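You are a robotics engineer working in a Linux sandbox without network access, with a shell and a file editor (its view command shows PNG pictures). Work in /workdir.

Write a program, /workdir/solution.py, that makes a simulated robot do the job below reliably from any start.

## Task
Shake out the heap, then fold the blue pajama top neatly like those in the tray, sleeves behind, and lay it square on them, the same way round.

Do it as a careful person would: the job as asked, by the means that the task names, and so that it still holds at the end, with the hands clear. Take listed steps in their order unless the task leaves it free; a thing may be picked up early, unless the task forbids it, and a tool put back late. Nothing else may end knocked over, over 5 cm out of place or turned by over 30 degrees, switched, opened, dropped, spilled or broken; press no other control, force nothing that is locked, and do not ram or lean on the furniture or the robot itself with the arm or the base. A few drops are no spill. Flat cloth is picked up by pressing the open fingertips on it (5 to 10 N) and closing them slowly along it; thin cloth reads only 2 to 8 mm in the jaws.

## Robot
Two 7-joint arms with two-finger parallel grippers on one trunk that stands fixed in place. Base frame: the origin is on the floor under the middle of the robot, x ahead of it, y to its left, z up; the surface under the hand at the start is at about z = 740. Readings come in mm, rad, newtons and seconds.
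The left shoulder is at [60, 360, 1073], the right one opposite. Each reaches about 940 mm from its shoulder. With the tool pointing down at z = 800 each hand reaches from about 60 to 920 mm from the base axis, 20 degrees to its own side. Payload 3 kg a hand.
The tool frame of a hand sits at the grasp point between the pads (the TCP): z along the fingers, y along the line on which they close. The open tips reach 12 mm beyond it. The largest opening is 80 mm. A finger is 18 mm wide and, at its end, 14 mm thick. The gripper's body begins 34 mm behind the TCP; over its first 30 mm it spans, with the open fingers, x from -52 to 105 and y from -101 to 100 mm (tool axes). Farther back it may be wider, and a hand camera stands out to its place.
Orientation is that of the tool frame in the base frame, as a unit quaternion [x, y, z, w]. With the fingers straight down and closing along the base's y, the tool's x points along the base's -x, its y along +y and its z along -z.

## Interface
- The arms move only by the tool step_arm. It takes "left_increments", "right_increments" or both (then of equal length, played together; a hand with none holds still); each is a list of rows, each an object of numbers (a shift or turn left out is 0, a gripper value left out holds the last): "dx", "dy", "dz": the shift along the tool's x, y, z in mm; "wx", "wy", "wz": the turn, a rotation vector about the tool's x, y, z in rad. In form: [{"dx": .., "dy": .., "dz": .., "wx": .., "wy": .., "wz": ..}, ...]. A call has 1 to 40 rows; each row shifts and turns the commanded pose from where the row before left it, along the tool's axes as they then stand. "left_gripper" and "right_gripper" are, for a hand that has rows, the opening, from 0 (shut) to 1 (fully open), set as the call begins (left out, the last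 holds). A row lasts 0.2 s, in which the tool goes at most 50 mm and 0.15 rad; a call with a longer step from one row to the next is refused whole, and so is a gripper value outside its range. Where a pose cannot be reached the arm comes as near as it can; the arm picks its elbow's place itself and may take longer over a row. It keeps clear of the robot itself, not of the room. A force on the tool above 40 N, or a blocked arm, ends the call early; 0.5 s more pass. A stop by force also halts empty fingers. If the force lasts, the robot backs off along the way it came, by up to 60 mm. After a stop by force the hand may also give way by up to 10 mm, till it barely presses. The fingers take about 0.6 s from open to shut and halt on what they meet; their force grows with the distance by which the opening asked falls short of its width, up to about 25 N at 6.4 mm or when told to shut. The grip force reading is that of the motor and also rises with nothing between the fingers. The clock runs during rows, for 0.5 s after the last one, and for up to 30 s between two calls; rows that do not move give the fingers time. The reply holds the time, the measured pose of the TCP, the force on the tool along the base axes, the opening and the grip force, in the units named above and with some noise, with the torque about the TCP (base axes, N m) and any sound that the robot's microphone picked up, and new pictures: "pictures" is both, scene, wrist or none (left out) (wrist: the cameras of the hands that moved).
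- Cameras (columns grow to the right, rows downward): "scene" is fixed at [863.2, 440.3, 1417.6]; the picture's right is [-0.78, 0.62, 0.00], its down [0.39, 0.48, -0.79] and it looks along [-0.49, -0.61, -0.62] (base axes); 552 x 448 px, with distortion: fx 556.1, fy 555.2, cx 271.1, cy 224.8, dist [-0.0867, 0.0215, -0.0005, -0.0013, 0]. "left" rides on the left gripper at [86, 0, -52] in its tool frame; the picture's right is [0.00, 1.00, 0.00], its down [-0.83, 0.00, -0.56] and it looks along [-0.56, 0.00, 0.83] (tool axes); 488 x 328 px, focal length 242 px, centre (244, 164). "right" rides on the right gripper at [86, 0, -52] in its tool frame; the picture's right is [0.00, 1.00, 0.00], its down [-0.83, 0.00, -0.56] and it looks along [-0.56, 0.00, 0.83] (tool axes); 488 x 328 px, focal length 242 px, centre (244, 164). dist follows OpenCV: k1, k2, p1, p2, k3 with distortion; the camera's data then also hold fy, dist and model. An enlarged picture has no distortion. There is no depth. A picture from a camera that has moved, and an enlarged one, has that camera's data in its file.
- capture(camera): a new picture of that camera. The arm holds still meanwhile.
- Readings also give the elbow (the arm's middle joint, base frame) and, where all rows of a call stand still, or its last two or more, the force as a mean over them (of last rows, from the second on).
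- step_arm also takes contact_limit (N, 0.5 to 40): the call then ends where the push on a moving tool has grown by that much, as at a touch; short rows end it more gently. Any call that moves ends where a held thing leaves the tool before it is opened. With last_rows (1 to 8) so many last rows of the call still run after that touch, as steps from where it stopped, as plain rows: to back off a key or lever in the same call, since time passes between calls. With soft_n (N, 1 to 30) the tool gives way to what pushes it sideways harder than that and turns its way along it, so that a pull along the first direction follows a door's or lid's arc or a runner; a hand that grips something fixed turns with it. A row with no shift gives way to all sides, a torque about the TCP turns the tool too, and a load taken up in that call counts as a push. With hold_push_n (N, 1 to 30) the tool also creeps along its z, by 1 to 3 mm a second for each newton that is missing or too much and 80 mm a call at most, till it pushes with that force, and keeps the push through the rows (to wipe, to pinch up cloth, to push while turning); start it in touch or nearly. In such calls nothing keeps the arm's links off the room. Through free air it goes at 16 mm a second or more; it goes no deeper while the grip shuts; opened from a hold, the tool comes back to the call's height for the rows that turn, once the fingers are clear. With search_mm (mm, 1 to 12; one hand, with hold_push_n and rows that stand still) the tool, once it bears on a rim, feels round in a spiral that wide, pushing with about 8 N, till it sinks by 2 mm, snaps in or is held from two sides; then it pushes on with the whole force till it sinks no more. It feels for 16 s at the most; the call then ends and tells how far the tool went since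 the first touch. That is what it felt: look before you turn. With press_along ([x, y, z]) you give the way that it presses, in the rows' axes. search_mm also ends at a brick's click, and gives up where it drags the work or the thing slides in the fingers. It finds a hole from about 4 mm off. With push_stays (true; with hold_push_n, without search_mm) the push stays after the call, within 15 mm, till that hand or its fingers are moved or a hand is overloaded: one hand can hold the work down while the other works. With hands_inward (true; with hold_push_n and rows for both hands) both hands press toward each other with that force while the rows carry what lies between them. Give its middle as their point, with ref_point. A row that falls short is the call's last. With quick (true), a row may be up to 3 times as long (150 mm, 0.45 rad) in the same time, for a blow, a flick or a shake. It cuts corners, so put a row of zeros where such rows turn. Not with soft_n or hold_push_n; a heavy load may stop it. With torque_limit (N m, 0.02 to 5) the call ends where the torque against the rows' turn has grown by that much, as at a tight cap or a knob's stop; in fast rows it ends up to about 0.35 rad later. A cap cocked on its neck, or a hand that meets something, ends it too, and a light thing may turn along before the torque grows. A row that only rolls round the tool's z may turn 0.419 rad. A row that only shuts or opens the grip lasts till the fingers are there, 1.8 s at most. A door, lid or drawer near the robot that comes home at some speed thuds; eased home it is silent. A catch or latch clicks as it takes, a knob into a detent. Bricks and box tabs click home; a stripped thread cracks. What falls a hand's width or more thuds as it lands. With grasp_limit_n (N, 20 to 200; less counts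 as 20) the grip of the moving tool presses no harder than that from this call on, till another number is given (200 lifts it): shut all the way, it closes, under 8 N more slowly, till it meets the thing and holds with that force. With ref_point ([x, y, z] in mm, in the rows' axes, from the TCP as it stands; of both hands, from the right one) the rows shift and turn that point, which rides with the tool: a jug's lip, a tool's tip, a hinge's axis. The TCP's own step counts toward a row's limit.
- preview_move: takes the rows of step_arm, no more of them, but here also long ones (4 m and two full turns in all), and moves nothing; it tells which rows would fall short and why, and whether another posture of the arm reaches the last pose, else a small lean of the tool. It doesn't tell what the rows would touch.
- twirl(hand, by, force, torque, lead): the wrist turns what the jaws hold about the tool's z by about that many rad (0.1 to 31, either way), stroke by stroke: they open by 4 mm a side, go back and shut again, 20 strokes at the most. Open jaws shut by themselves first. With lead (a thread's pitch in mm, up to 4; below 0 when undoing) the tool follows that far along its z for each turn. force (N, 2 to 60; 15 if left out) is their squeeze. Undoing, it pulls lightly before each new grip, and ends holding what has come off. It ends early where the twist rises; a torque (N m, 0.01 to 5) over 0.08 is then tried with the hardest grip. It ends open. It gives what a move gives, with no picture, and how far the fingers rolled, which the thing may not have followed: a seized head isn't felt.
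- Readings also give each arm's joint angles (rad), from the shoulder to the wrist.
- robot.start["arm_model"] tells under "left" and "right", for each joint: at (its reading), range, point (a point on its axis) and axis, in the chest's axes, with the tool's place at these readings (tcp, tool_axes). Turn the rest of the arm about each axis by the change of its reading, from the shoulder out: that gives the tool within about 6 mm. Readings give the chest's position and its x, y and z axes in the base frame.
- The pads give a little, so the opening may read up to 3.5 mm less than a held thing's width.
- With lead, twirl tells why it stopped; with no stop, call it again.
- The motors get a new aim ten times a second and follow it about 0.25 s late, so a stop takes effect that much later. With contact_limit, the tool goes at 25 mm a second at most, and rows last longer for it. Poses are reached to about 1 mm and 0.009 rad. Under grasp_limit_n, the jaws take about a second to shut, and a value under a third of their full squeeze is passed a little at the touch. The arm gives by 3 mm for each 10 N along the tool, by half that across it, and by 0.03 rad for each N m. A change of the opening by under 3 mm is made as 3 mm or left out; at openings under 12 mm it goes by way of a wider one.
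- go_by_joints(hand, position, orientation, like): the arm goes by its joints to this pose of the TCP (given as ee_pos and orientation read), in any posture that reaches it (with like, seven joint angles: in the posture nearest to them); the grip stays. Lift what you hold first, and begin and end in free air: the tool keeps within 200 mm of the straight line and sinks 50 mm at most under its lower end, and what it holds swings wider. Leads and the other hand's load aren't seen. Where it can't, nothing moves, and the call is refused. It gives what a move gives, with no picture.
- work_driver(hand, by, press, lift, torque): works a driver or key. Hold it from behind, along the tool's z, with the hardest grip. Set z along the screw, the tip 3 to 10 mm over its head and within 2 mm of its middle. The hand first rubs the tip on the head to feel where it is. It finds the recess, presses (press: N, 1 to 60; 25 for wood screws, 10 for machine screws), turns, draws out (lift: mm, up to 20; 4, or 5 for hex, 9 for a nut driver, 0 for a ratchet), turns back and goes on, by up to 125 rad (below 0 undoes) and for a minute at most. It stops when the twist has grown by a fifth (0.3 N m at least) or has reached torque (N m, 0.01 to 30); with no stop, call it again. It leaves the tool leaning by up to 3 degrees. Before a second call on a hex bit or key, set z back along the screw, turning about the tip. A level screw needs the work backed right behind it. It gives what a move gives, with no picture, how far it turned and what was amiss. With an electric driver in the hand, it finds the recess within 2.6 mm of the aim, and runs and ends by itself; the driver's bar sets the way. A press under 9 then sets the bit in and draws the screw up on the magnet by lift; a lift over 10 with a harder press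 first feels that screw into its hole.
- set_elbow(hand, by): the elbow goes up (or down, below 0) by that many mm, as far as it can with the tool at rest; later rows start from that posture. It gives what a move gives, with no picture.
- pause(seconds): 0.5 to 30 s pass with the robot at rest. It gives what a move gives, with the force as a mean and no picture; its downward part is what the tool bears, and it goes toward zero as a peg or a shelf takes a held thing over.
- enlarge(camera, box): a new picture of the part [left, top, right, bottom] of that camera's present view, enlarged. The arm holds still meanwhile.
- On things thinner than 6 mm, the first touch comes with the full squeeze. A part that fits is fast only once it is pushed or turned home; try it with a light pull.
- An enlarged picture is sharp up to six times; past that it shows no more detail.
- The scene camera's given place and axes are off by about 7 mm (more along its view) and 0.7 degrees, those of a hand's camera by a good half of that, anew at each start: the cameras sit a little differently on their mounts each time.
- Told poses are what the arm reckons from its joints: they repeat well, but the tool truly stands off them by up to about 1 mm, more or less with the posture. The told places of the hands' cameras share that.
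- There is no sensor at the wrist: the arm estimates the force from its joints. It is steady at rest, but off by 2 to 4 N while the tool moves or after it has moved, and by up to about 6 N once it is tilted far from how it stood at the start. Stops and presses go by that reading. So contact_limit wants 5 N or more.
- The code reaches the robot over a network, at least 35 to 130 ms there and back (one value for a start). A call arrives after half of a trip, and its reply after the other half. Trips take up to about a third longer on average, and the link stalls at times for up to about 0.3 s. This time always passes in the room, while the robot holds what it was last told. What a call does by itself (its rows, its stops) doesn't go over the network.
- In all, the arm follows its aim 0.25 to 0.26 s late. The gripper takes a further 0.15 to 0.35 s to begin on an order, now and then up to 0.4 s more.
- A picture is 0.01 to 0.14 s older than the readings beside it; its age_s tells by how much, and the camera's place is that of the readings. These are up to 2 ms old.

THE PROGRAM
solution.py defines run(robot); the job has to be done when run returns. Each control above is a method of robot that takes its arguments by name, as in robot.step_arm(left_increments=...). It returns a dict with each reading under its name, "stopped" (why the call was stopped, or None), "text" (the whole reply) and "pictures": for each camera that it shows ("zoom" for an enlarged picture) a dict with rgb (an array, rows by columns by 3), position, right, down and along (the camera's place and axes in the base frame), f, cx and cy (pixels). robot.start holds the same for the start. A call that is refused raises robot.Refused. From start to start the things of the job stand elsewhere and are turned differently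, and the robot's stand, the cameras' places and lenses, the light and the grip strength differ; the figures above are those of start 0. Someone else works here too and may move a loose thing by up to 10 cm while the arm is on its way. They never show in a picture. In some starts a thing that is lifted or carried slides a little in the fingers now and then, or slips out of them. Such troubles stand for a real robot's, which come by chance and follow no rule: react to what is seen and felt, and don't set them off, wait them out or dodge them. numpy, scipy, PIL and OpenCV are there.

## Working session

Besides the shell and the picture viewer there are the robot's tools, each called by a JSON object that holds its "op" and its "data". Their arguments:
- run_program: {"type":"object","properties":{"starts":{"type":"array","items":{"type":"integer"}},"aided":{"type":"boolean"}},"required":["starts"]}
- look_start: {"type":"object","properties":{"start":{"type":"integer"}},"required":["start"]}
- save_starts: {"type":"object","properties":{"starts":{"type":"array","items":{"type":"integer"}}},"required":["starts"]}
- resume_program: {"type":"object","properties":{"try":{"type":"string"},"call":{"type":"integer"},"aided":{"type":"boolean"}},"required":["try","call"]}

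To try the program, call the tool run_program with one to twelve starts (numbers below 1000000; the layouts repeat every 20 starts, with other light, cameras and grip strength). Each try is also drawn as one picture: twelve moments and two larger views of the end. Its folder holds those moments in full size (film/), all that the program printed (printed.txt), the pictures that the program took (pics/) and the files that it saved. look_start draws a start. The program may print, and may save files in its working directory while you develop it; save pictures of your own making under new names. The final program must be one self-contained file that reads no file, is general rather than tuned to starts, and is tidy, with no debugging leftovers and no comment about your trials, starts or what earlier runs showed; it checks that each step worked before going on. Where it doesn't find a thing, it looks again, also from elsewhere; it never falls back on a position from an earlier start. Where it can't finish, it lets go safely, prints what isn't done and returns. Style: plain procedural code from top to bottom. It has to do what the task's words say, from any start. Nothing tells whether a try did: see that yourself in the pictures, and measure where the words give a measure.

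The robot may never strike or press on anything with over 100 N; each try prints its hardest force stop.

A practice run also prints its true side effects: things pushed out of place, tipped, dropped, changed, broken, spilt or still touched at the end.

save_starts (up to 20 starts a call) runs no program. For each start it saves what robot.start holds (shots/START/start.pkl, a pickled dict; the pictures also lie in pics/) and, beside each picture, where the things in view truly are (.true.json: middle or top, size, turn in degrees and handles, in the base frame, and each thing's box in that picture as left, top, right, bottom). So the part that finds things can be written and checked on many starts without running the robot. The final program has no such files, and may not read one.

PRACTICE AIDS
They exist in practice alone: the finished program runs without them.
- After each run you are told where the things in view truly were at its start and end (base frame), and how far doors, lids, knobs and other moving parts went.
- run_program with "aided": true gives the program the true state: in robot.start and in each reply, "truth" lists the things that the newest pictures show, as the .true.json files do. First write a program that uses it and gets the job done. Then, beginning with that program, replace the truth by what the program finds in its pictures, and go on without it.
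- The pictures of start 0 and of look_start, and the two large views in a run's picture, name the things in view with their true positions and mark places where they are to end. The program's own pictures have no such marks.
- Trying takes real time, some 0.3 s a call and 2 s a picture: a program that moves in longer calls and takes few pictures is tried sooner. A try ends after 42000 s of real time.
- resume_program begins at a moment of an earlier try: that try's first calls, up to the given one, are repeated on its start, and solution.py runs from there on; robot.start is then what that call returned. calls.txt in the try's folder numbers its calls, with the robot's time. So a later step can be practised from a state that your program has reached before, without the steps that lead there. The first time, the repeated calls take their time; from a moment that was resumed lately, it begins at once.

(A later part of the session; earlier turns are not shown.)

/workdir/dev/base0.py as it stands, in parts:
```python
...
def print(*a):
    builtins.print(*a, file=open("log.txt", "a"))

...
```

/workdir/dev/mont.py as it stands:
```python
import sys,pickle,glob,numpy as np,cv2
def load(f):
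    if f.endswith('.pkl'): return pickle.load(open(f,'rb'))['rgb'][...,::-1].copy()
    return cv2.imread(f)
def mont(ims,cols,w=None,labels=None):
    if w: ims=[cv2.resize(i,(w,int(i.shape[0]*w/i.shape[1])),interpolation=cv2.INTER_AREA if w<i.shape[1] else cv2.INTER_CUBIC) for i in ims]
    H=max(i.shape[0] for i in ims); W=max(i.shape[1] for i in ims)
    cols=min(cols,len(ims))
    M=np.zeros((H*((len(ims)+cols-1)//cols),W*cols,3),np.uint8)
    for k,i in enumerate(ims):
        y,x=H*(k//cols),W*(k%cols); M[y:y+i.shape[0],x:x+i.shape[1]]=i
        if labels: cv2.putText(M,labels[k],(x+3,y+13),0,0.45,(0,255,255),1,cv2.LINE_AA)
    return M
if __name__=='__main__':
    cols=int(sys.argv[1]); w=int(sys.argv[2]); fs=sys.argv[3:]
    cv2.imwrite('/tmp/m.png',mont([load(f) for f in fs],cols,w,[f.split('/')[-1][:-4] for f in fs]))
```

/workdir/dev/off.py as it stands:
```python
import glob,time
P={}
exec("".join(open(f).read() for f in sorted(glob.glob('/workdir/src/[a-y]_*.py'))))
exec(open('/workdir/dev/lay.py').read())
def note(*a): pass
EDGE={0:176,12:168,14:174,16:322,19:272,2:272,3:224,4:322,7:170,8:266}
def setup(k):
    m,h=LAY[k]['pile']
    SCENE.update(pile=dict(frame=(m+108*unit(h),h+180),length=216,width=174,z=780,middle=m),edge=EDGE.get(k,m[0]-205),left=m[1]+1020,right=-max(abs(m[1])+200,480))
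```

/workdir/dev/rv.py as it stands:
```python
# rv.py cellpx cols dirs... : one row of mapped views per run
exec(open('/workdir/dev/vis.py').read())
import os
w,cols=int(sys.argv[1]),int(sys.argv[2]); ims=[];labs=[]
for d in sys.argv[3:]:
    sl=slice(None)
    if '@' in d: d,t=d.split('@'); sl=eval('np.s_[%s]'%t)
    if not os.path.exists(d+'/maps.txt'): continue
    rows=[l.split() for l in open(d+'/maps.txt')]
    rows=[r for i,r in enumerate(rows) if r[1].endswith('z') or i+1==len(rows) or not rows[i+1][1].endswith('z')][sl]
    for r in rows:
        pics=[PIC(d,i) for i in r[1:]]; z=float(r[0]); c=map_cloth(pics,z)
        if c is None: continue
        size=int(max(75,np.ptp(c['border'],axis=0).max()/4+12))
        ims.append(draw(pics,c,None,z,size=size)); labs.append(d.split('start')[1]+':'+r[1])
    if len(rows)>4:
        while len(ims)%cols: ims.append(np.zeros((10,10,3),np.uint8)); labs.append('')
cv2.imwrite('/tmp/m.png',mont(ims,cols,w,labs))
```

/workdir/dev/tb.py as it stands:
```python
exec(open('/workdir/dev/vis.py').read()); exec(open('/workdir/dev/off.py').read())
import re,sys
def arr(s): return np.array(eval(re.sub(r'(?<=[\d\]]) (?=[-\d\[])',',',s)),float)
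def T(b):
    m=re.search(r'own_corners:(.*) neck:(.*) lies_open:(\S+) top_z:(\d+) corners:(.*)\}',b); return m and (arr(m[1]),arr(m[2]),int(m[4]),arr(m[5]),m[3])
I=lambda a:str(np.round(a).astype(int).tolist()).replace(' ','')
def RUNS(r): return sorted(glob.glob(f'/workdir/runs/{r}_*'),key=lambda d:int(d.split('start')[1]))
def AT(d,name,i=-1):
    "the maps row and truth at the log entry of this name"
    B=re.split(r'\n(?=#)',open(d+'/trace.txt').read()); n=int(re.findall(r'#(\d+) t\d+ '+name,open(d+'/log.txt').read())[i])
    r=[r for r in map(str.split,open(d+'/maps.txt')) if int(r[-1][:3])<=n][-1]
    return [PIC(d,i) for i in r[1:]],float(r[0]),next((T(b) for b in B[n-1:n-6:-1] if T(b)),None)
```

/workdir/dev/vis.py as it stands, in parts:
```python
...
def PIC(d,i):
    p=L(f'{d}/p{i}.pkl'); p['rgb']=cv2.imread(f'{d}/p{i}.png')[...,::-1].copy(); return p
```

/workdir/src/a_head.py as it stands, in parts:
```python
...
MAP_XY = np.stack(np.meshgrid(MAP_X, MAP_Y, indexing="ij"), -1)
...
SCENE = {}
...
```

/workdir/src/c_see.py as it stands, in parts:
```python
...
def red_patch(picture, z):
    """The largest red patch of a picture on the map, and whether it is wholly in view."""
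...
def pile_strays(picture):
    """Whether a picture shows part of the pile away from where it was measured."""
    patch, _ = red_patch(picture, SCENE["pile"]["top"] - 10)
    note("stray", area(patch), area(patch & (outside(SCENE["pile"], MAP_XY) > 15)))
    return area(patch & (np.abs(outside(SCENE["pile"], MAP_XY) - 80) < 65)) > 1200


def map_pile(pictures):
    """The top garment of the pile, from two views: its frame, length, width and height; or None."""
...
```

View /workdir/dev/fin_020.png

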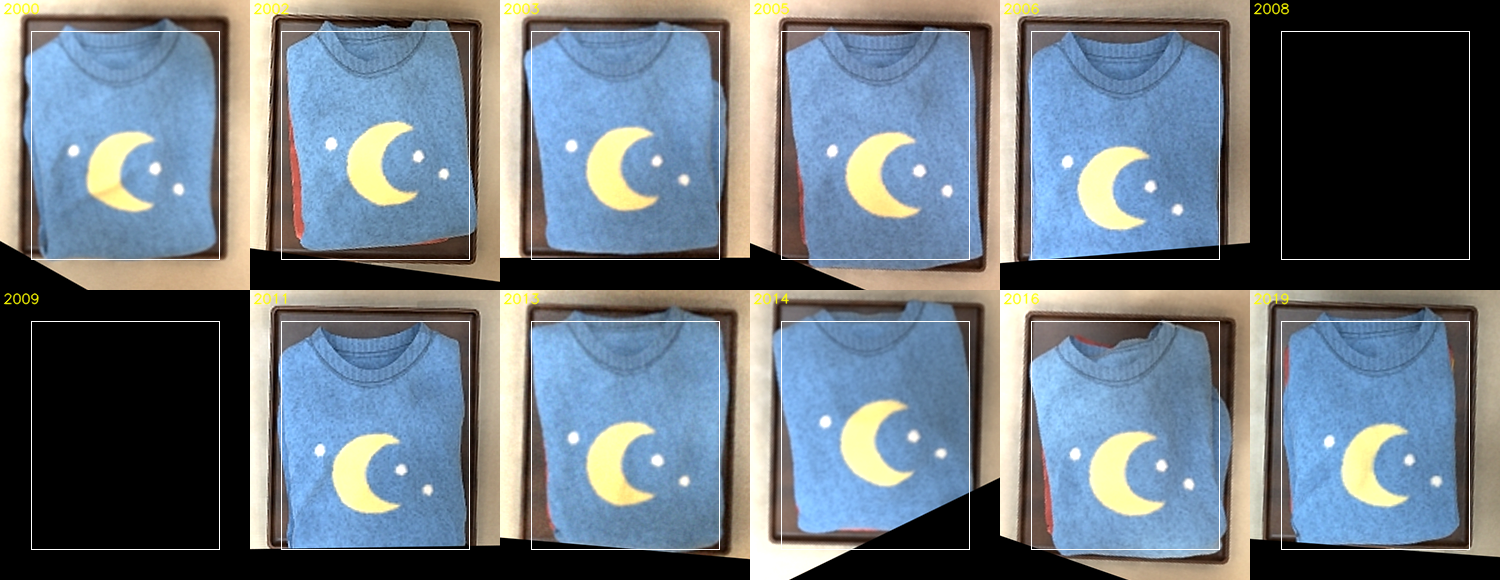

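View /tmp/m.png

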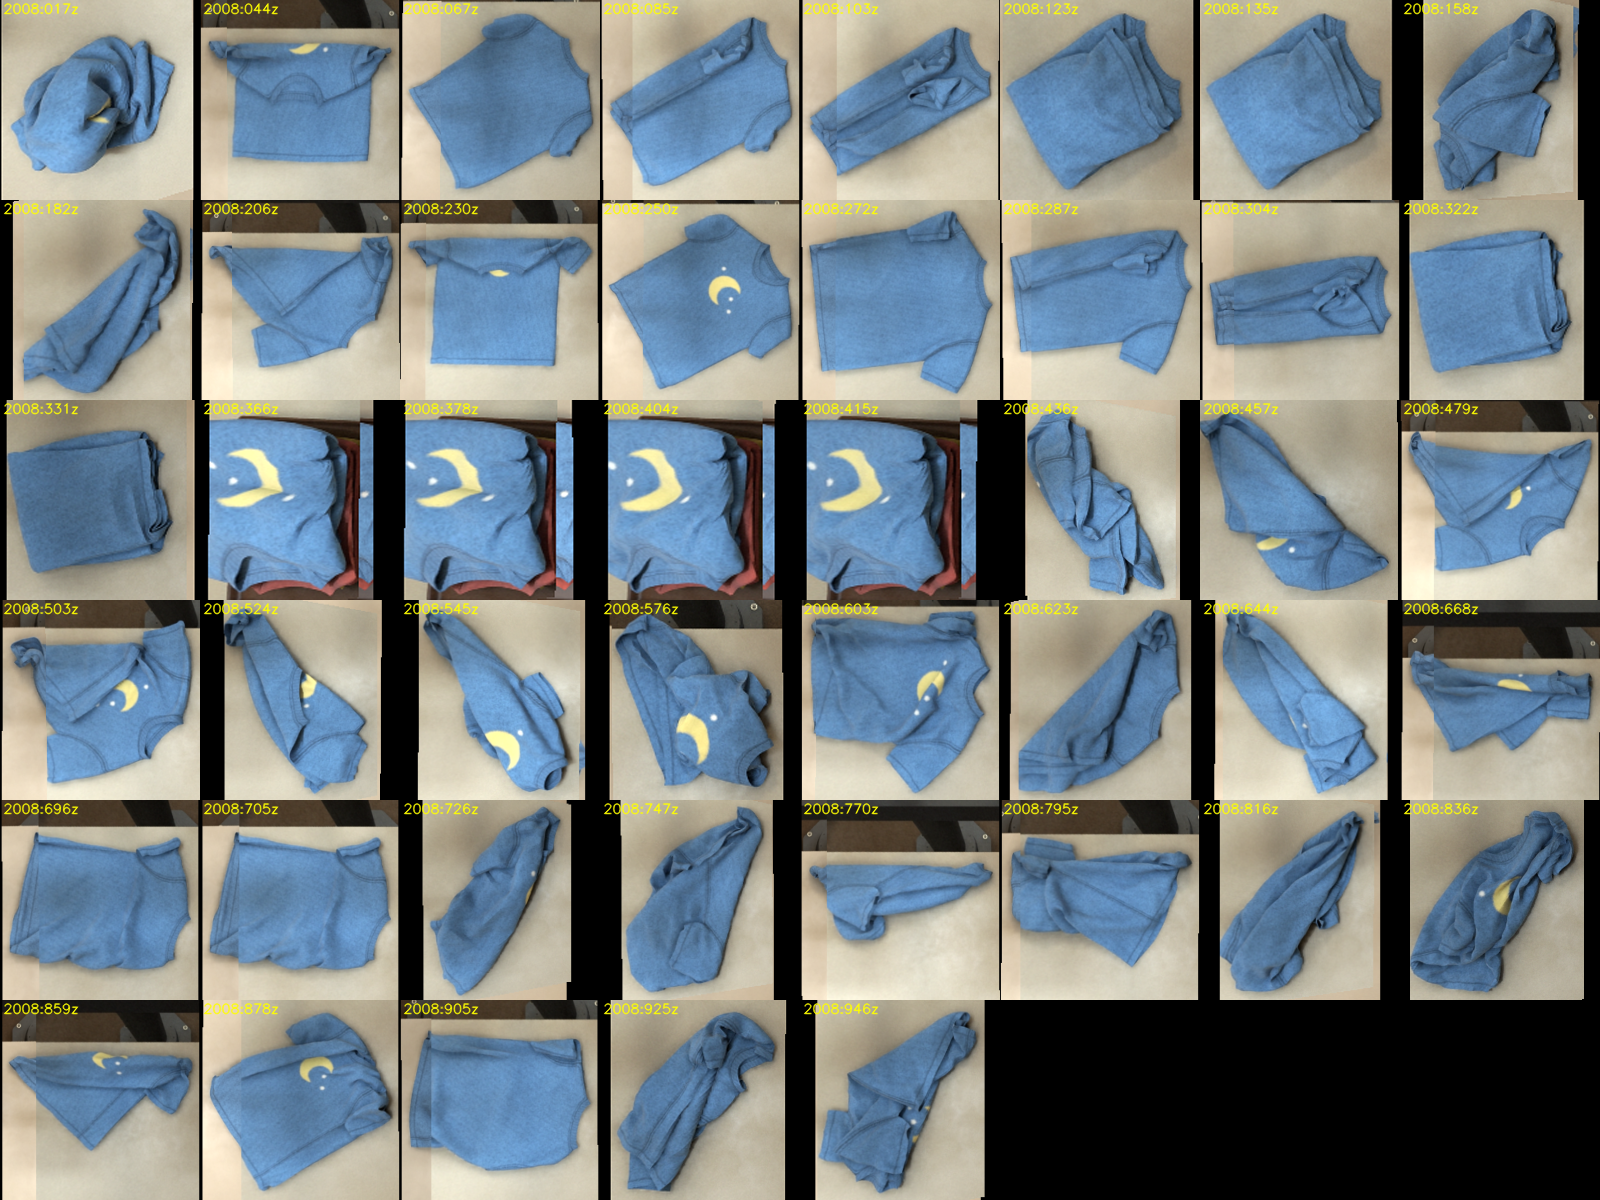

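```bash
cd /workdir/runs; python3 ../dev/rv.py 200 8 020_start2009@0:56; python3 - <<'E'
import sys; sys.path.insert(0,'/workdir/dev')
from mont import mont
import cv2,glob
ids=['135l','136r','149l','149r','156r','159r','166l','167r','183l','183r','189r','191r','198r','200r']
ims=[cv2.imread(f'020_start2009/p{i}.png') for i in ids]
print(sorted(f[-8:-4] for f in glob.glob('020_start2008/p3[2-9]*.png')))
cv2.imwrite('/tmp/k.png',mont(ims,4,None,ids))
E
sed -n 86,101p 020_start2008/calls.txt | tr '\n' ';'; echo; sed -n 110,180p 020_start2009/calls.txt | tr '\n' ';'
```

```text
['320l', '321r', '322z', '323z', '325r', '327r', '329l', '330r', '331z', '332z', '335l', '336r', '347l', '347r', '358l', '359r', '361l', '362r', '364l', '365r', '366z', '367z', '369l', '370r', '372l', '373r', '376l', '377r', '378z', '379z', '382r', '396l', '397r', '399l']
86 123.1 s enlarge;87 126.3 s step_arm;88 126.4 s capture;89 126.5 s capture;90 127.8 s step_arm;91 128.8 s step_arm;92 129.8 s step_arm;93 131.7 s step_arm;94 136.7 s step_arm;95 138.0 s step_arm;96 138.9 s step_arm;97 139.6 s step_arm;98 140.8 s step_arm;99 144.1 s step_arm;100 144.2 s capture;101 144.2 s capture;
110 168.9 s enlarge;111 172.5 s step_arm;112 172.6 s capture;113 172.7 s capture;114 174.2 s step_arm;115 175.1 s step_arm;116 176.9 s step_arm;117 180.2 s step_arm;118 181.8 s step_arm;119 183.3 s step_arm;120 185.0 s step_arm;121 186.1 s set_elbow;122 187.6 s step_arm;123 189.3 s step_arm;124 190.3 s step_arm;125 195.7 s step_arm;126 199.2 s step_arm;127 201.5 s step_arm;128 203.0 s step_arm;129 205.4 s step_arm;130 205.5 s capture;131 207.6 s step_arm;132 207.6 s capture;133 211.6 s step_arm;134 211.7 s capture;135 211.7 s capture;136 211.8 s enlarge;137 211.9 s enlarge;138 215.6 s step_arm;139 215.7 s capture;140 215.7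 s capture;141 217.1 s step_arm;142 218.1 s step_arm;143 219.7 s step_arm;144 221.7 s step_arm;145 223.1 s step_arm;146 224.0 s step_arm;147 225.0 s step_arm;148 230.5 s step_arm;149 233.3 s step_arm;150 235.6 s step_arm;151 237.3 s step_arm;152 239.0 s step_arm;153 240.8 s step_arm;154 242.5 s step_arm;155 245.9 s step_arm;156 248.3 s step_arm;157 250.3 s step_arm;158 253.9 s step_arm;159 253.9 s capture;160 255.3 s step_arm;161 255.3 s capture;162 258.5 s step_arm;163 259.7 s step_arm;164 261.0 s step_arm;165 262.0 s step_arm;166 263.7 s step_arm;167 263.8 s capture;168 265.1 s step_arm;169 265.1 s capture;170 268.2 s step_arm;171 270.4 s step_arm;172 271.7 s step_arm;173 275.1 s step_arm;174 277.3 s step_arm;175 277.3 s capture;176 277.4 s capture;177 278.8 s step_arm;178 278.8 s capture;179 278.9 s capture;180 279.0 s enlarge;
```

View /tmp/m.png

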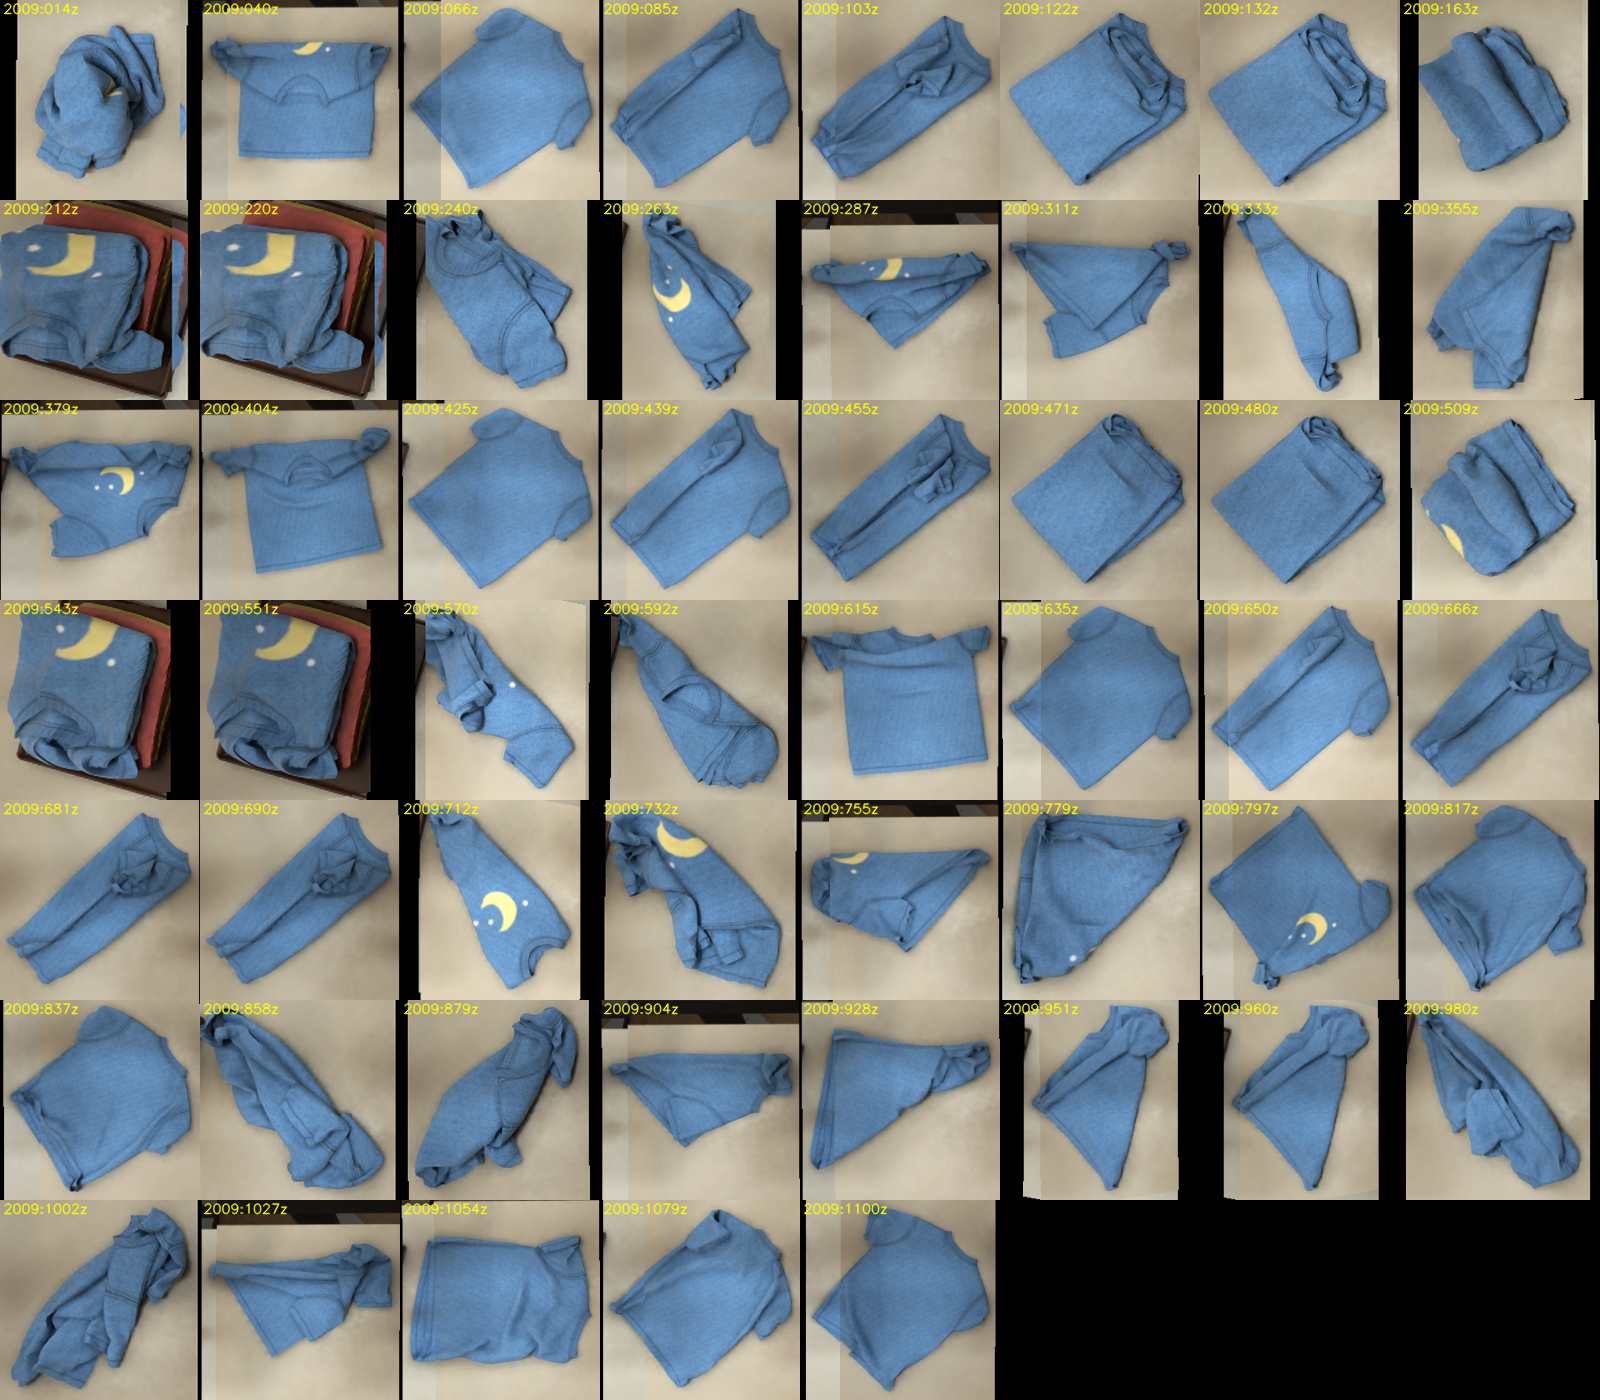

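View /tmp/k.png

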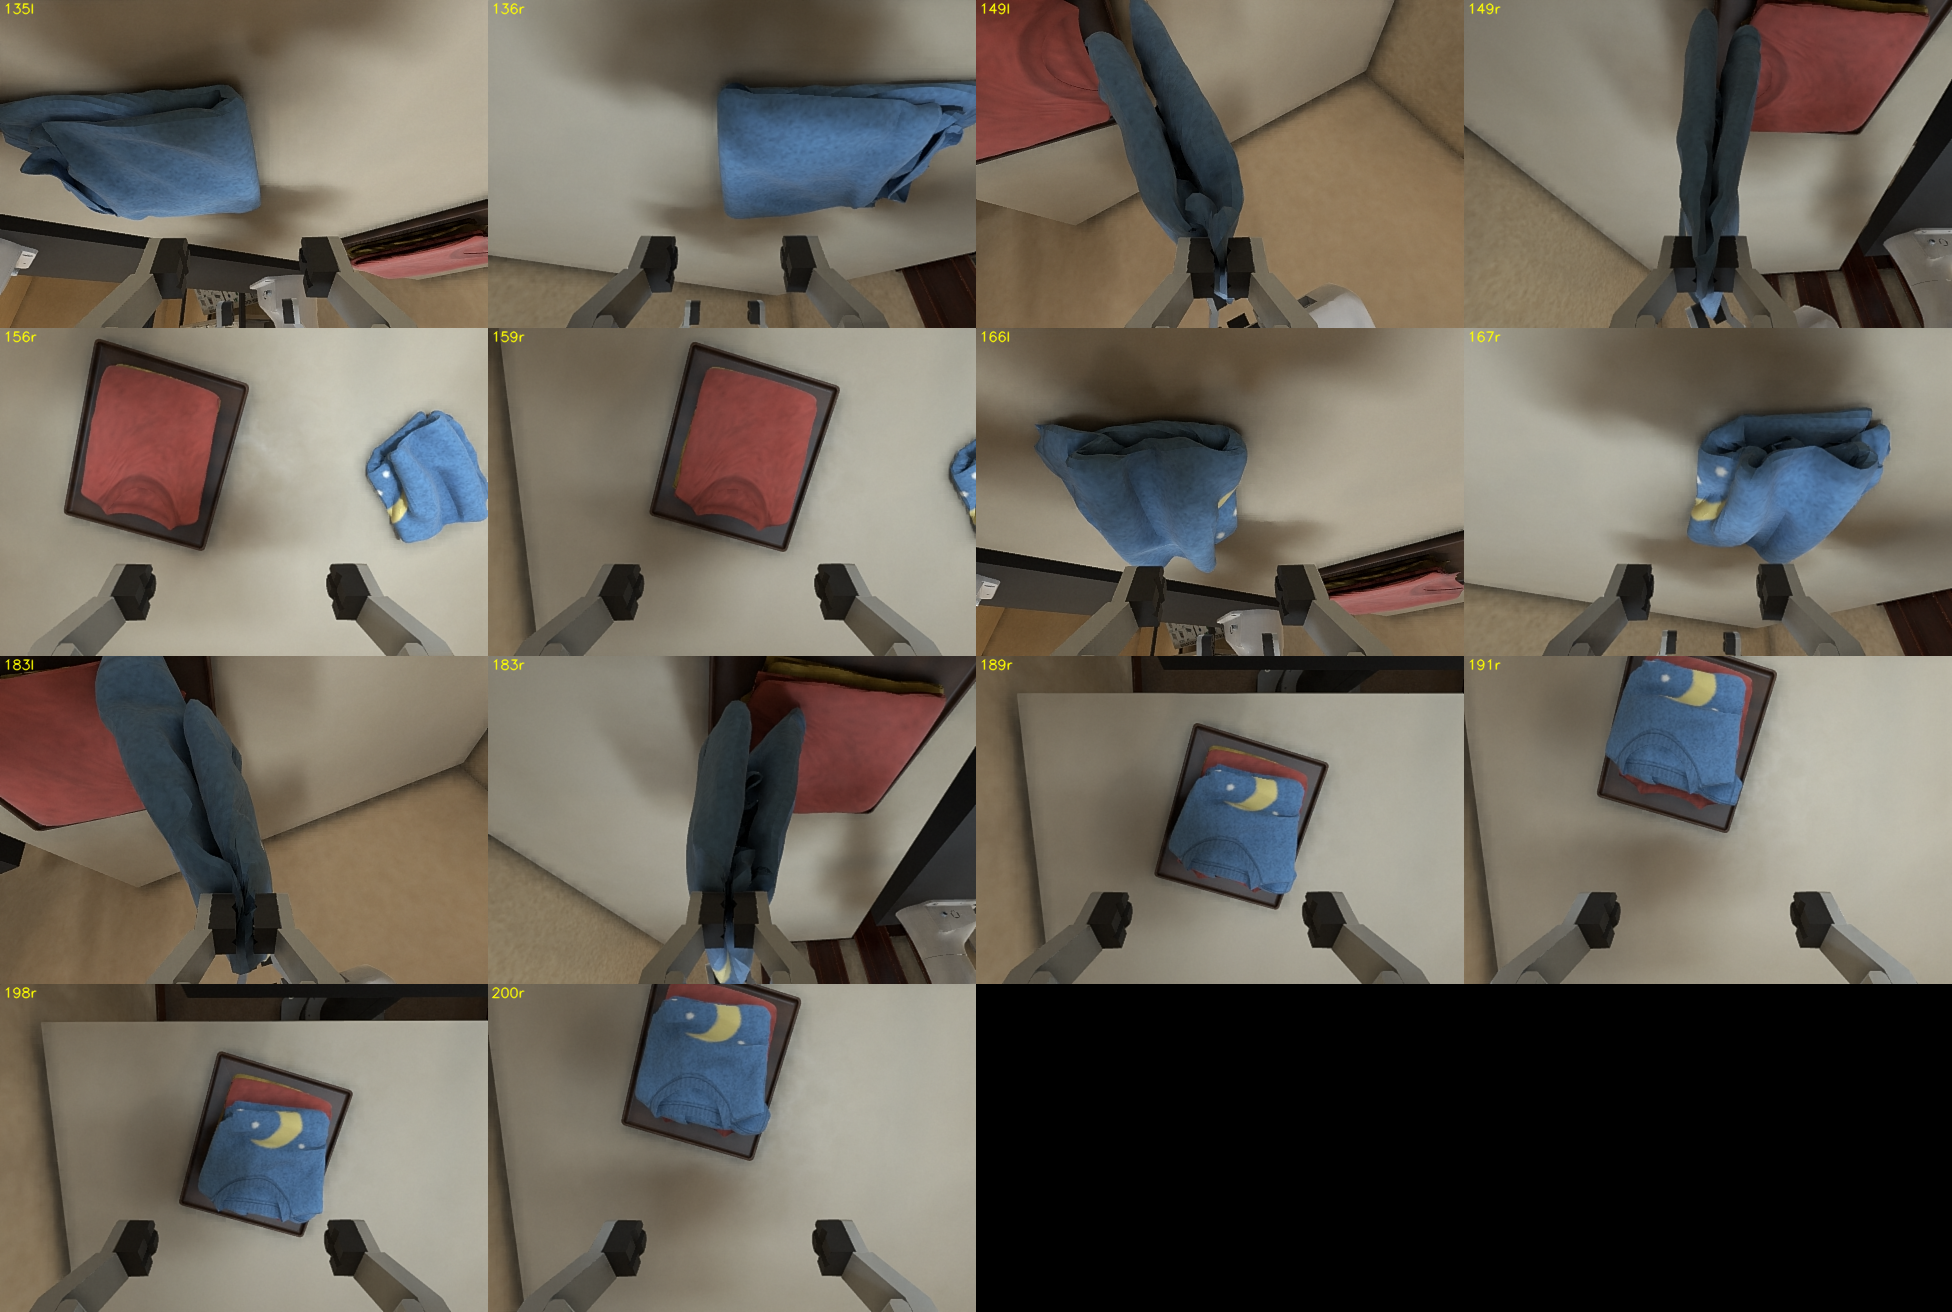

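```bash
cd /workdir; cat > /tmp/t.py <<'E'
exec(open('/workdir/dev/tb.py').read())
def note(*a): print(*a)
for d,pp,ids in (('runs/020_start2009',('125r','128r'),('149l','149r','183l','183r')),('runs/020_start2008',('325r','327r'),('347l','347r'))):
    SCENE['pile']=map_pile([PIC(d,i) for i in pp]); print(SCENE['pile'])
    for i in ids:
        p=PIC(d,i); print(i,pile_strays(p)); patch,_=red_patch(p,SCENE['pile']['top']-10)
        if patch.any(): print('   patch x,y range',MAP_XY[patch].min(0),MAP_XY[patch].max(0))
ids=['106l','107r','335l','336r','347l','347r','358l','359r','364l','365r','382r','397r']
cv2.imwrite('/tmp/k.png',mont([cv2.imread(f'runs/020_start2008/p{i}.png') for i in ids],4,None,ids))
E
python3 /tmp/t.py; grep -n "" runs/020_start2008/calls.txt | sed -n 275,325p | cut -d: -f2 | sed 's/ s step_arm//' | tr '\n' ';'; cat > solution.py <<'E'
def run(robot):
    print(robot.start["text"][:1800])
E
```

```text
{'frame': (array([ 553.4210767 , -379.03488373]), np.float64(166.14679819713797)), 'middle': array([ 447.80041641, -352.98794697]), 'length': 217.56991330376832, 'width': 174.478288694584, 'excess': 4.188113422322701, 'fill': np.float64(0.9609805505484587), 'top': 772.0950992544074}
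stray 20068.0 0.0
149l False
   patch x,y range [ 338. -468.] [ 560. -296.]
stray 34112.0 1712.0
149r True
   patch x,y range [ 326. -442.] [ 536. -224.]
stray 20768.0 96.0
183l False
   patch x,y range [ 312. -454.] [ 506. -266.]
stray 24392.0 1028.0
183r False
   patch x,y range [ 326. -436.] [ 490. -222.]
{'frame': (array([ 592.00006237, -486.00001774]), np.float64(-179.99999923921325)), 'middle': array([ 483.00003129, -486.00001919]), 'length': 218.00006215478953, 'width': 175.9999379268399, 'excess': 4.0000129219059914, 'fill': np.float64(0.9571518578403098), 'top': 784.2257111294037}
stray 1964.0 0.0
347l False
   patch x,y range [ 478. -586.] [ 536. -508.]
stray 29764.0 0.0
347r False
   patch x,y range [ 364. -570.] [ 584. -384.]
275 421.5;276 422.5 s set_elbow;277 423.4;278 429.0;279 431.0;280 433.7;281 433.8 s capture;282 433.8 s capture;283 434.0 s enlarge;284 434.0 s enlarge;285 437.2;286 437.3 s capture;287 438.6;288 438.7 s capture;289 442.0;290 442.0 s capture;291 442.1 s capture;292 442.2 s enlarge;293 442.2 s enlarge;294 446.7;295 446.8 s capture;296 446.8 s capture;297 448.4;298 449.3;299 450.5;300 452.9;301 456.2;302 457.8;303 459.4;304 461.0;305 462.7;306 464.2;307 465.2;308 469.2;309 474.8;310 477.2;311 481.2;312 482.3;313 484.0;314 484.8;315 485.9;316 489.6;317 489.7 s capture;318 489.8 s capture;319 491.9;320 492.0 s capture;321 492.0 s capture;322 494.0;323 494.1 s capture;324 494.1 s capture;325 494.2 s enlarge;
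```

{"op": "resume_program", "data": {"try": "020_start2008", "call": 96}}

```text
start 2008: the program ran to its end; ended at 139 s after 0 calls; force stops 0; side effects: none; picture: runs/021_start2008/film.png
truly, at the start (base frame, mm): blue pajama top middle [704.0, -213.0, 772.0], its own corners (two of the hem, then the upper outer ends) [[625.0, -205.0, 741.0], [698.0, -209.0, 741.0], [738.0, -318.0, 741.0], [662.0, -129.0, 741.0]], the middle of its top edge [784.0, -249.0, 745.0], 21% lying open; folded red pajama top middle [476.0, -488.0, 776.0], turned -92.0 degrees; folded yellow pajama top middle [475.0, -499.0, 755.0], turned -94.0 degrees; valet tray middle [475.0, -493.0, 747.0], turned -93.0 degrees
truly, at the end (base frame, mm): blue pajama top middle [503.0, 153.0, 754.0], its own corners (two of the hem, then the upper outer ends) [[482.0, 248.0, 747.0], [428.0, 217.0, 744.0], [458.0, 127.0, 751.0], [537.0, 166.0, 755.0]], the middle of its top edge [431.0, 244.0, 743.0], 28% lying open
clock: 138.9
left_ee_pos: [551.9, 212.8, 845.7]
left_orientation: [0.937, 0.276, -0.161, 0.144]
left_contact_force: [0.4, -0.4, 1.6]
left_wrist_torque: [0.01, 0.02, -0.01]
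left_finger_gap: 50.2
left_grip_force: 0.0
left_joint angles: [-0.532, 0.475, 0.717, 2.238, 0.143, 0.717, -2.529]
left_elbow: [259.0, 413.9, 1326.0]
right_ee_pos: [436.6, 151.1, 850.4]
right_orientation: [-0.211, 0.958, 0.12, 0.15]
right_contact_force: [-0.1, 0.3, -2.3]
right_wrist_torque: [0.0, -0.13, 0.03]
right_finger_gap: 50.4
right_grip_force: 0.1
right_joint angles: [0.836, 0.506, 0.068, 2.145, -0.29, 0.11, 0.738]
right_elbow: [207.1, -188.9, 1308.8]
left joints allow a turn about the tool's z of: [1.92, -4.887]
right joints allow a turn about the tool's z of: [2.443, -5.061]
the left forearm leant on something, up to 26 N
chest position: [-1.0, -0.4, 1073.2]
chest axes: [[1.0, 0.0, 0.0009], [0.0, 1.0, 0.0004], [-0.0009, -0.0004, 1.0]]
stops so far: 2
stopped in row 2 (left hand): the arm was blocked; the commanded pose is now the measured one
```

View /tmp/k.png

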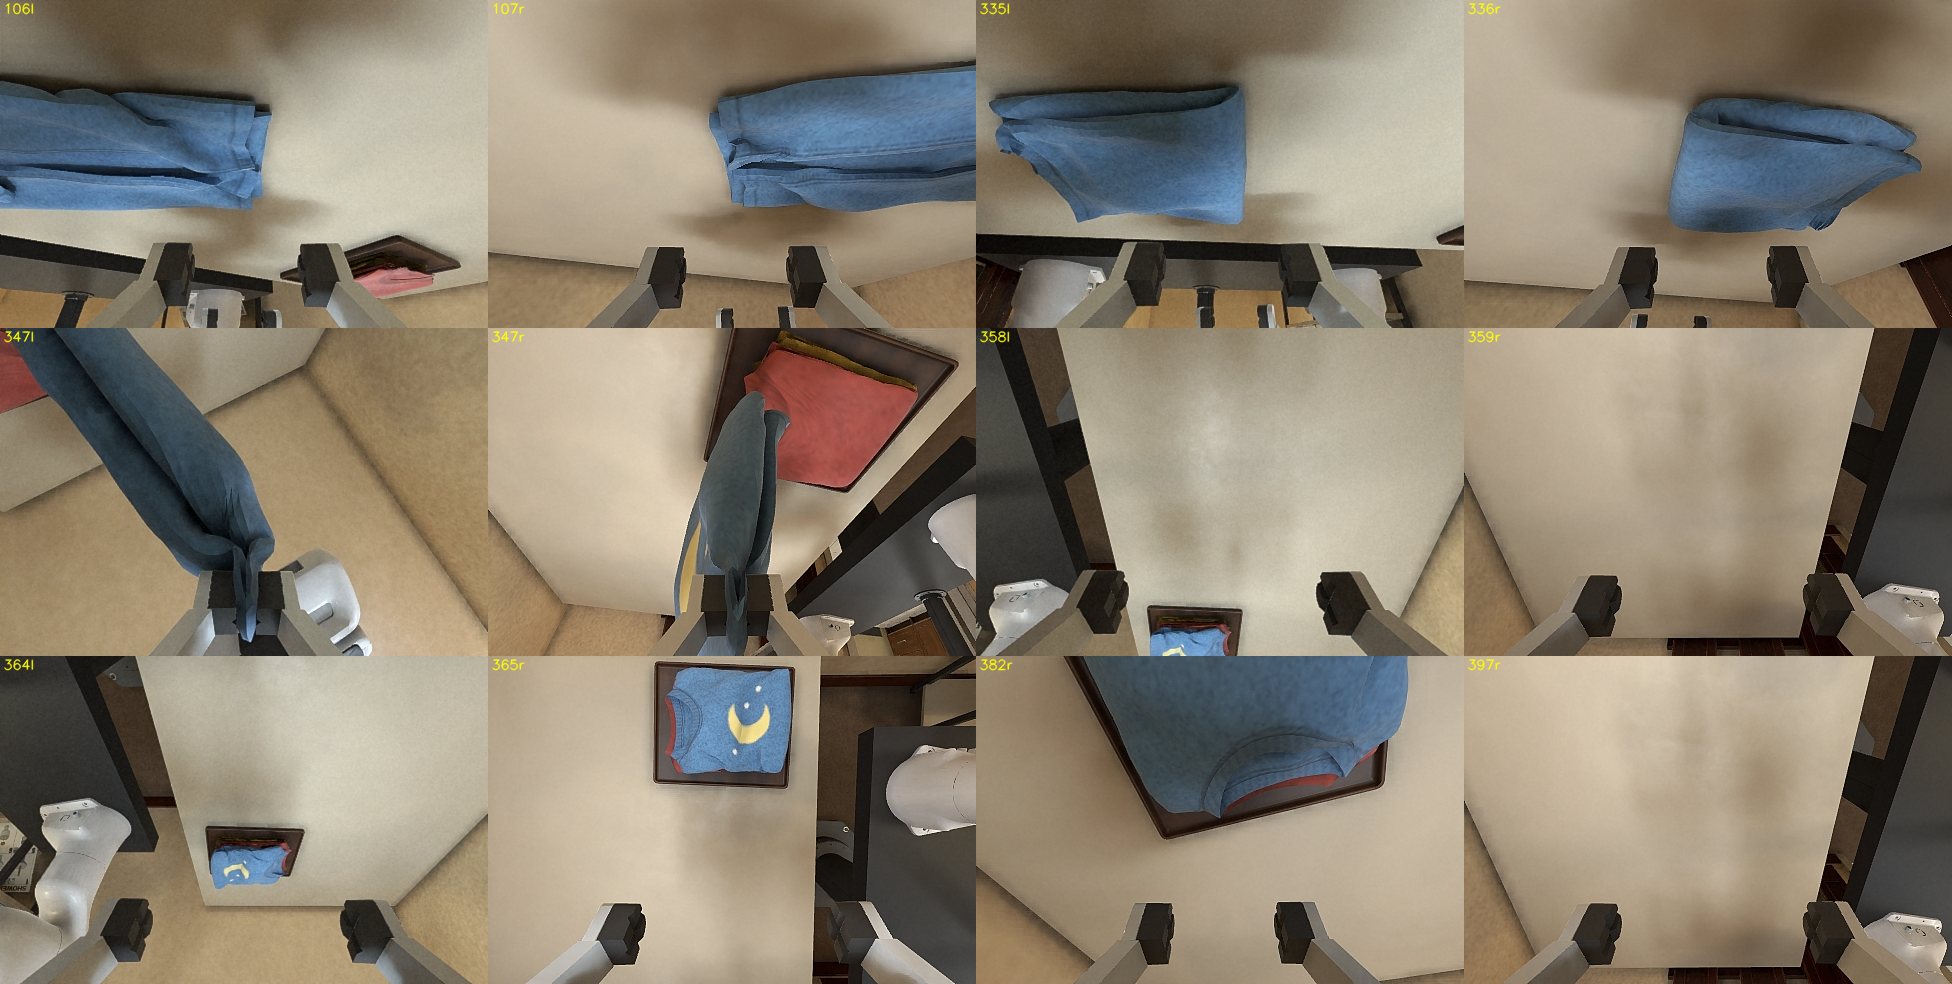

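```bash
cd /workdir; cp solution.py dev/probe.py; cp dev/solution_019.py solution.py; grep -c "leant\|blocked\|other arm" runs/01[2-8]_*/trace.txt | grep -v ":0"; grep -h "leant\|other arm" runs/*/trace.txt | sort | uniq -c | head; cat dev/sim.py; ls runs/020_start2008/pics | wc -l
```

```text
runs/017_start8/trace.txt:5
      1     ! left hand out of reach, approached as far as the arm can: row 1 (row 1: the arm would meet the other arm; short by 11.0 mm and 0.017 rad)
      1     ! left hand out of reach, approached as far as the arm can: row 1 (row 1: the arm would meet the other arm; short by 17.0 mm and 0.0 rad)
      1     ! left hand out of reach, approached as far as the arm can: row 1 (row 1: the arm would meet the other arm; short by 22.0 mm and 0.0 rad)
      1     ! left hand out of reach, approached as far as the arm can: row 1 (row 1: the arm would meet the other arm; short by 6.0 mm and 0.0 rad)
      1     ! left hand out of reach, approached as far as the arm can: row 11 (row 11: the arm would meet the other arm; short by 11.0 mm and 0.035 rad)
      1     ! left hand out of reach, approached as far as the arm can: row 4 (row 4: the arm would meet the other arm; short by 15.0 mm and 0.0 rad)
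      1     ! right hand out of reach, approached as far as the arm can: row 1 (row 1: the arm would meet the other arm; short by 12.0 mm and 0.0 rad)
      1     ! right hand out of reach, approached as far as the arm can: row 1 (row 1: the arm would meet the other arm; short by 42.0 mm and 0.0 rad)
      1     ! right hand out of reach, approached as far as the arm can: row 12 (row 12: the arm would meet the other arm; short by 21.0 mm and 0.122 rad)
      1     ! right hand out of reach, approached as far as the arm can: row 4 (row 4: the arm would meet the other arm; short by 18.0 mm and 0.0 rad)
# offline minimum-norm arm simulator
import sys; sys.path.insert(0,'/workdir/dev')
import kin,pickle
def _rot(a,t):
    K=np.array([[0,-a[2],a[1]],[a[2],0,-a[0]],[-a[1],a[0],0]]); return np.eye(3)+np.sin(t)*K+(1-np.cos(t))*K@K
_M={h:(np.array(kin.AM[h]['point']+[kin.AM[h]['tcp']],float),np.array(kin.AM[h]['axis']+kin.AM[h]['tool_axes'],float),np.array(kin.AM[h]['at']),np.array(kin.AM[h]['range'])) for h in HANDS}
def FK(h,q):
    Pp,A,at,_=_M[h]; Pp=Pp.copy(); A=A.copy()
    for i in range(7):
        R=_rot(A[i],q[i]-at[i]); Pp[i+1:]=Pp[i]+(Pp[i+1:]-Pp[i])@R.T; A[i+1:]=A[i+1:]@R.T
    return Pp+[0,0,1073],A
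def ik(h,q,pos,axes,n=6):
    q=q.copy()
    for _ in range(n):
        Pp,A=FK(h,q); e=np.r_[(pos-Pp[7])/1000,0.5*np.cross(A[7:],axes.T).sum(0)]
        if np.abs(e).max()<3e-4: break
        J=np.vstack([np.cross(A[:7],Pp[7]-Pp[:7]).T/1000,A[:7].T]); d=J.T@np.linalg.solve(J@J.T+1e-4*np.eye(6),e)
        q+=d*min(1,.15/np.abs(d).max())
    return q,np.linalg.norm(FK(h,q)[0][7]-pos)
def true_balls(h,q):
    Pp,A=FK(h,q); f=-A[4]*SIDE[h]
    return np.vstack([Pp[7]+HAND_BALLS[:,:3]@A[7:],Pp[4]+FOREARM_BALLS[:,:2]@np.array([-f,A[5]])])
def margins(Q):
    L,R=(true_balls(h,Q[h]) for h in HANDS); room=RADII+np.r_[36,36,32,15,15,36,41,30,48,0,58,0,30,30,0]
    C=spatial.distance.cdist(L,R)-room-room[:,None]
    jl=np.array([np.minimum(Q[h]-_M[h][3][:,0],_M[h][3][:,1]-Q[h]) for h in HANDS])
    return dict(clear=C.min(),joint=100*jl.min(),q4=100*min(Q[h][3] for h in HANDS),wall=min(SCENE.get('left',500)-(L[:,1]+RADII).max(),(R[:,1]-RADII).min()-SCENE.get('right',-560)),
        low=min((L[:,2]-RADII).min(),(R[:,2]-RADII).min())-740,sw=-max(abs(kin.swivel(h,Q[h])) for h in HANDS))
def elbow_up(h,q):
    Pp,A=FK(h,q)
    for _ in range(60):
        s=kin.swivel(h,q)
        if abs(s)<2: break
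        q=ik(h,q-np.sign(s)*.04*kin.null(h,q),Pp[7],A[7:].T)[0]
    return q
class Sim:
    Refused=KeyError
    def __init__(s,k=0):
        st=pickle.load(open(f'/workdir/shots/{k}/start.pkl','rb')); s.Q={h:np.array(st[h+'_joint angles']) for h in HANDS}; s.reset(); s.gap={h:80 for h in HANDS}; s.start=s.out(); NOW.update(s.start); s.rows=0
    def reset(s): m=getattr(s,'m',None); s.m={}; return m
    def out(s):
        o={'stopped':None,'text':'','pictures':{h:None for h in HANDS}}
        for h in HANDS:
            Pp,A=FK(h,s.Q[h]); o.update({h+'_ee_pos':Pp[7],h+'_orientation':Rotation.from_matrix(A[7:].T).as_quat(),h+'_joint angles':s.Q[h],h+'_contact_force':[0,0,7],h+'_elbow':Pp[3],h+'_finger_gap':s.gap[h]})
        return o
    def log(s,**m):
        for k,v in {**margins(s.Q),**m}.items(): s.m[k]=min(s.m.get(k,1e9),v)
    def step_arm(s,**kw):
        cur={h:(lambda r:[r[0][7],r[1][7:].T])(FK(h,s.Q[h])) for h in HANDS if h+'_increments' in kw}
        n=len(kw[list(cur)[0]+'_increments']); assert 0<n<=40; s.rows+=n
        for h in cur:
            if h+'_gripper' in kw: s.gap[h]=max(3,80*kw[h+'_gripper'])
        for i in range(n):
            err=0
            for h,c in cur.items():
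                v=np.array(list(kw[h+'_increments'][i].values())); assert kw.get('quick') or (np.linalg.norm(v[:3])<=50 and np.linalg.norm(v[3:])<=.15),v
                c[0]=c[0]+c[1]@v[:3]; c[1]=c[1]@Rotation.from_rotvec(v[3:]).as_matrix()
                s.Q[h],e=ik(h,s.Q[h],*c); err=max(err,e)
            tray=99
            for h,c in cur.items():
                f=c[0]+np.array([[x,sg*(s.gap[h]/2+14),14] for x in(-9,9) for sg in(1,-1)])@c[1].T; f=f[f[:,2]<758]
                if len(f) and 'pile' in W: tray=min(tray,outside(dict(W['pile'],middle=W['pile']['middle']-[0,5],length=280,width=240),f[:,:2]).min())
            s.log(err=-err,tray=tray)
            if len(sys.argv)>2 and bad(margins(s.Q)): NOW.update(s.out()); print('   ',S['t'],i,n,bad(margins(s.Q)),*[np.round(pose_of(h)).astype(int).tolist()+np.round(s.Q[h],1).tolist()+[round(kin.swivel(h,s.Q[h]))] for h in HANDS])
            if kw.get('contact_limit') and len(cur)==2 and np.linalg.norm(cur['left'][0]-cur['right'][0])>440: break
        return s.out()
    def set_elbow(s,hand,by):
        s.Q[hand]=elbow_up(hand,s.Q[hand]); s.log(); s.m['el']=s.m.get('el',0)+1; return s.out()
    def capture(s,camera): return s.out()
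    def go_by_joints(s,hand,**kw): return s.set_elbow(hand,0)
def ms(m): return ' '.join('%s%d'%(k[:2],v) for k,v in m.items())
def bad(m):
    lim=dict(tray=15,clear=10,joint=12,q4=85,wall=10,low=14,sw=-30,err=-2)
    return ' '.join('%s%d'%(k,v) for k,v in m.items() if v<lim.get(k,-1e9))
556
```

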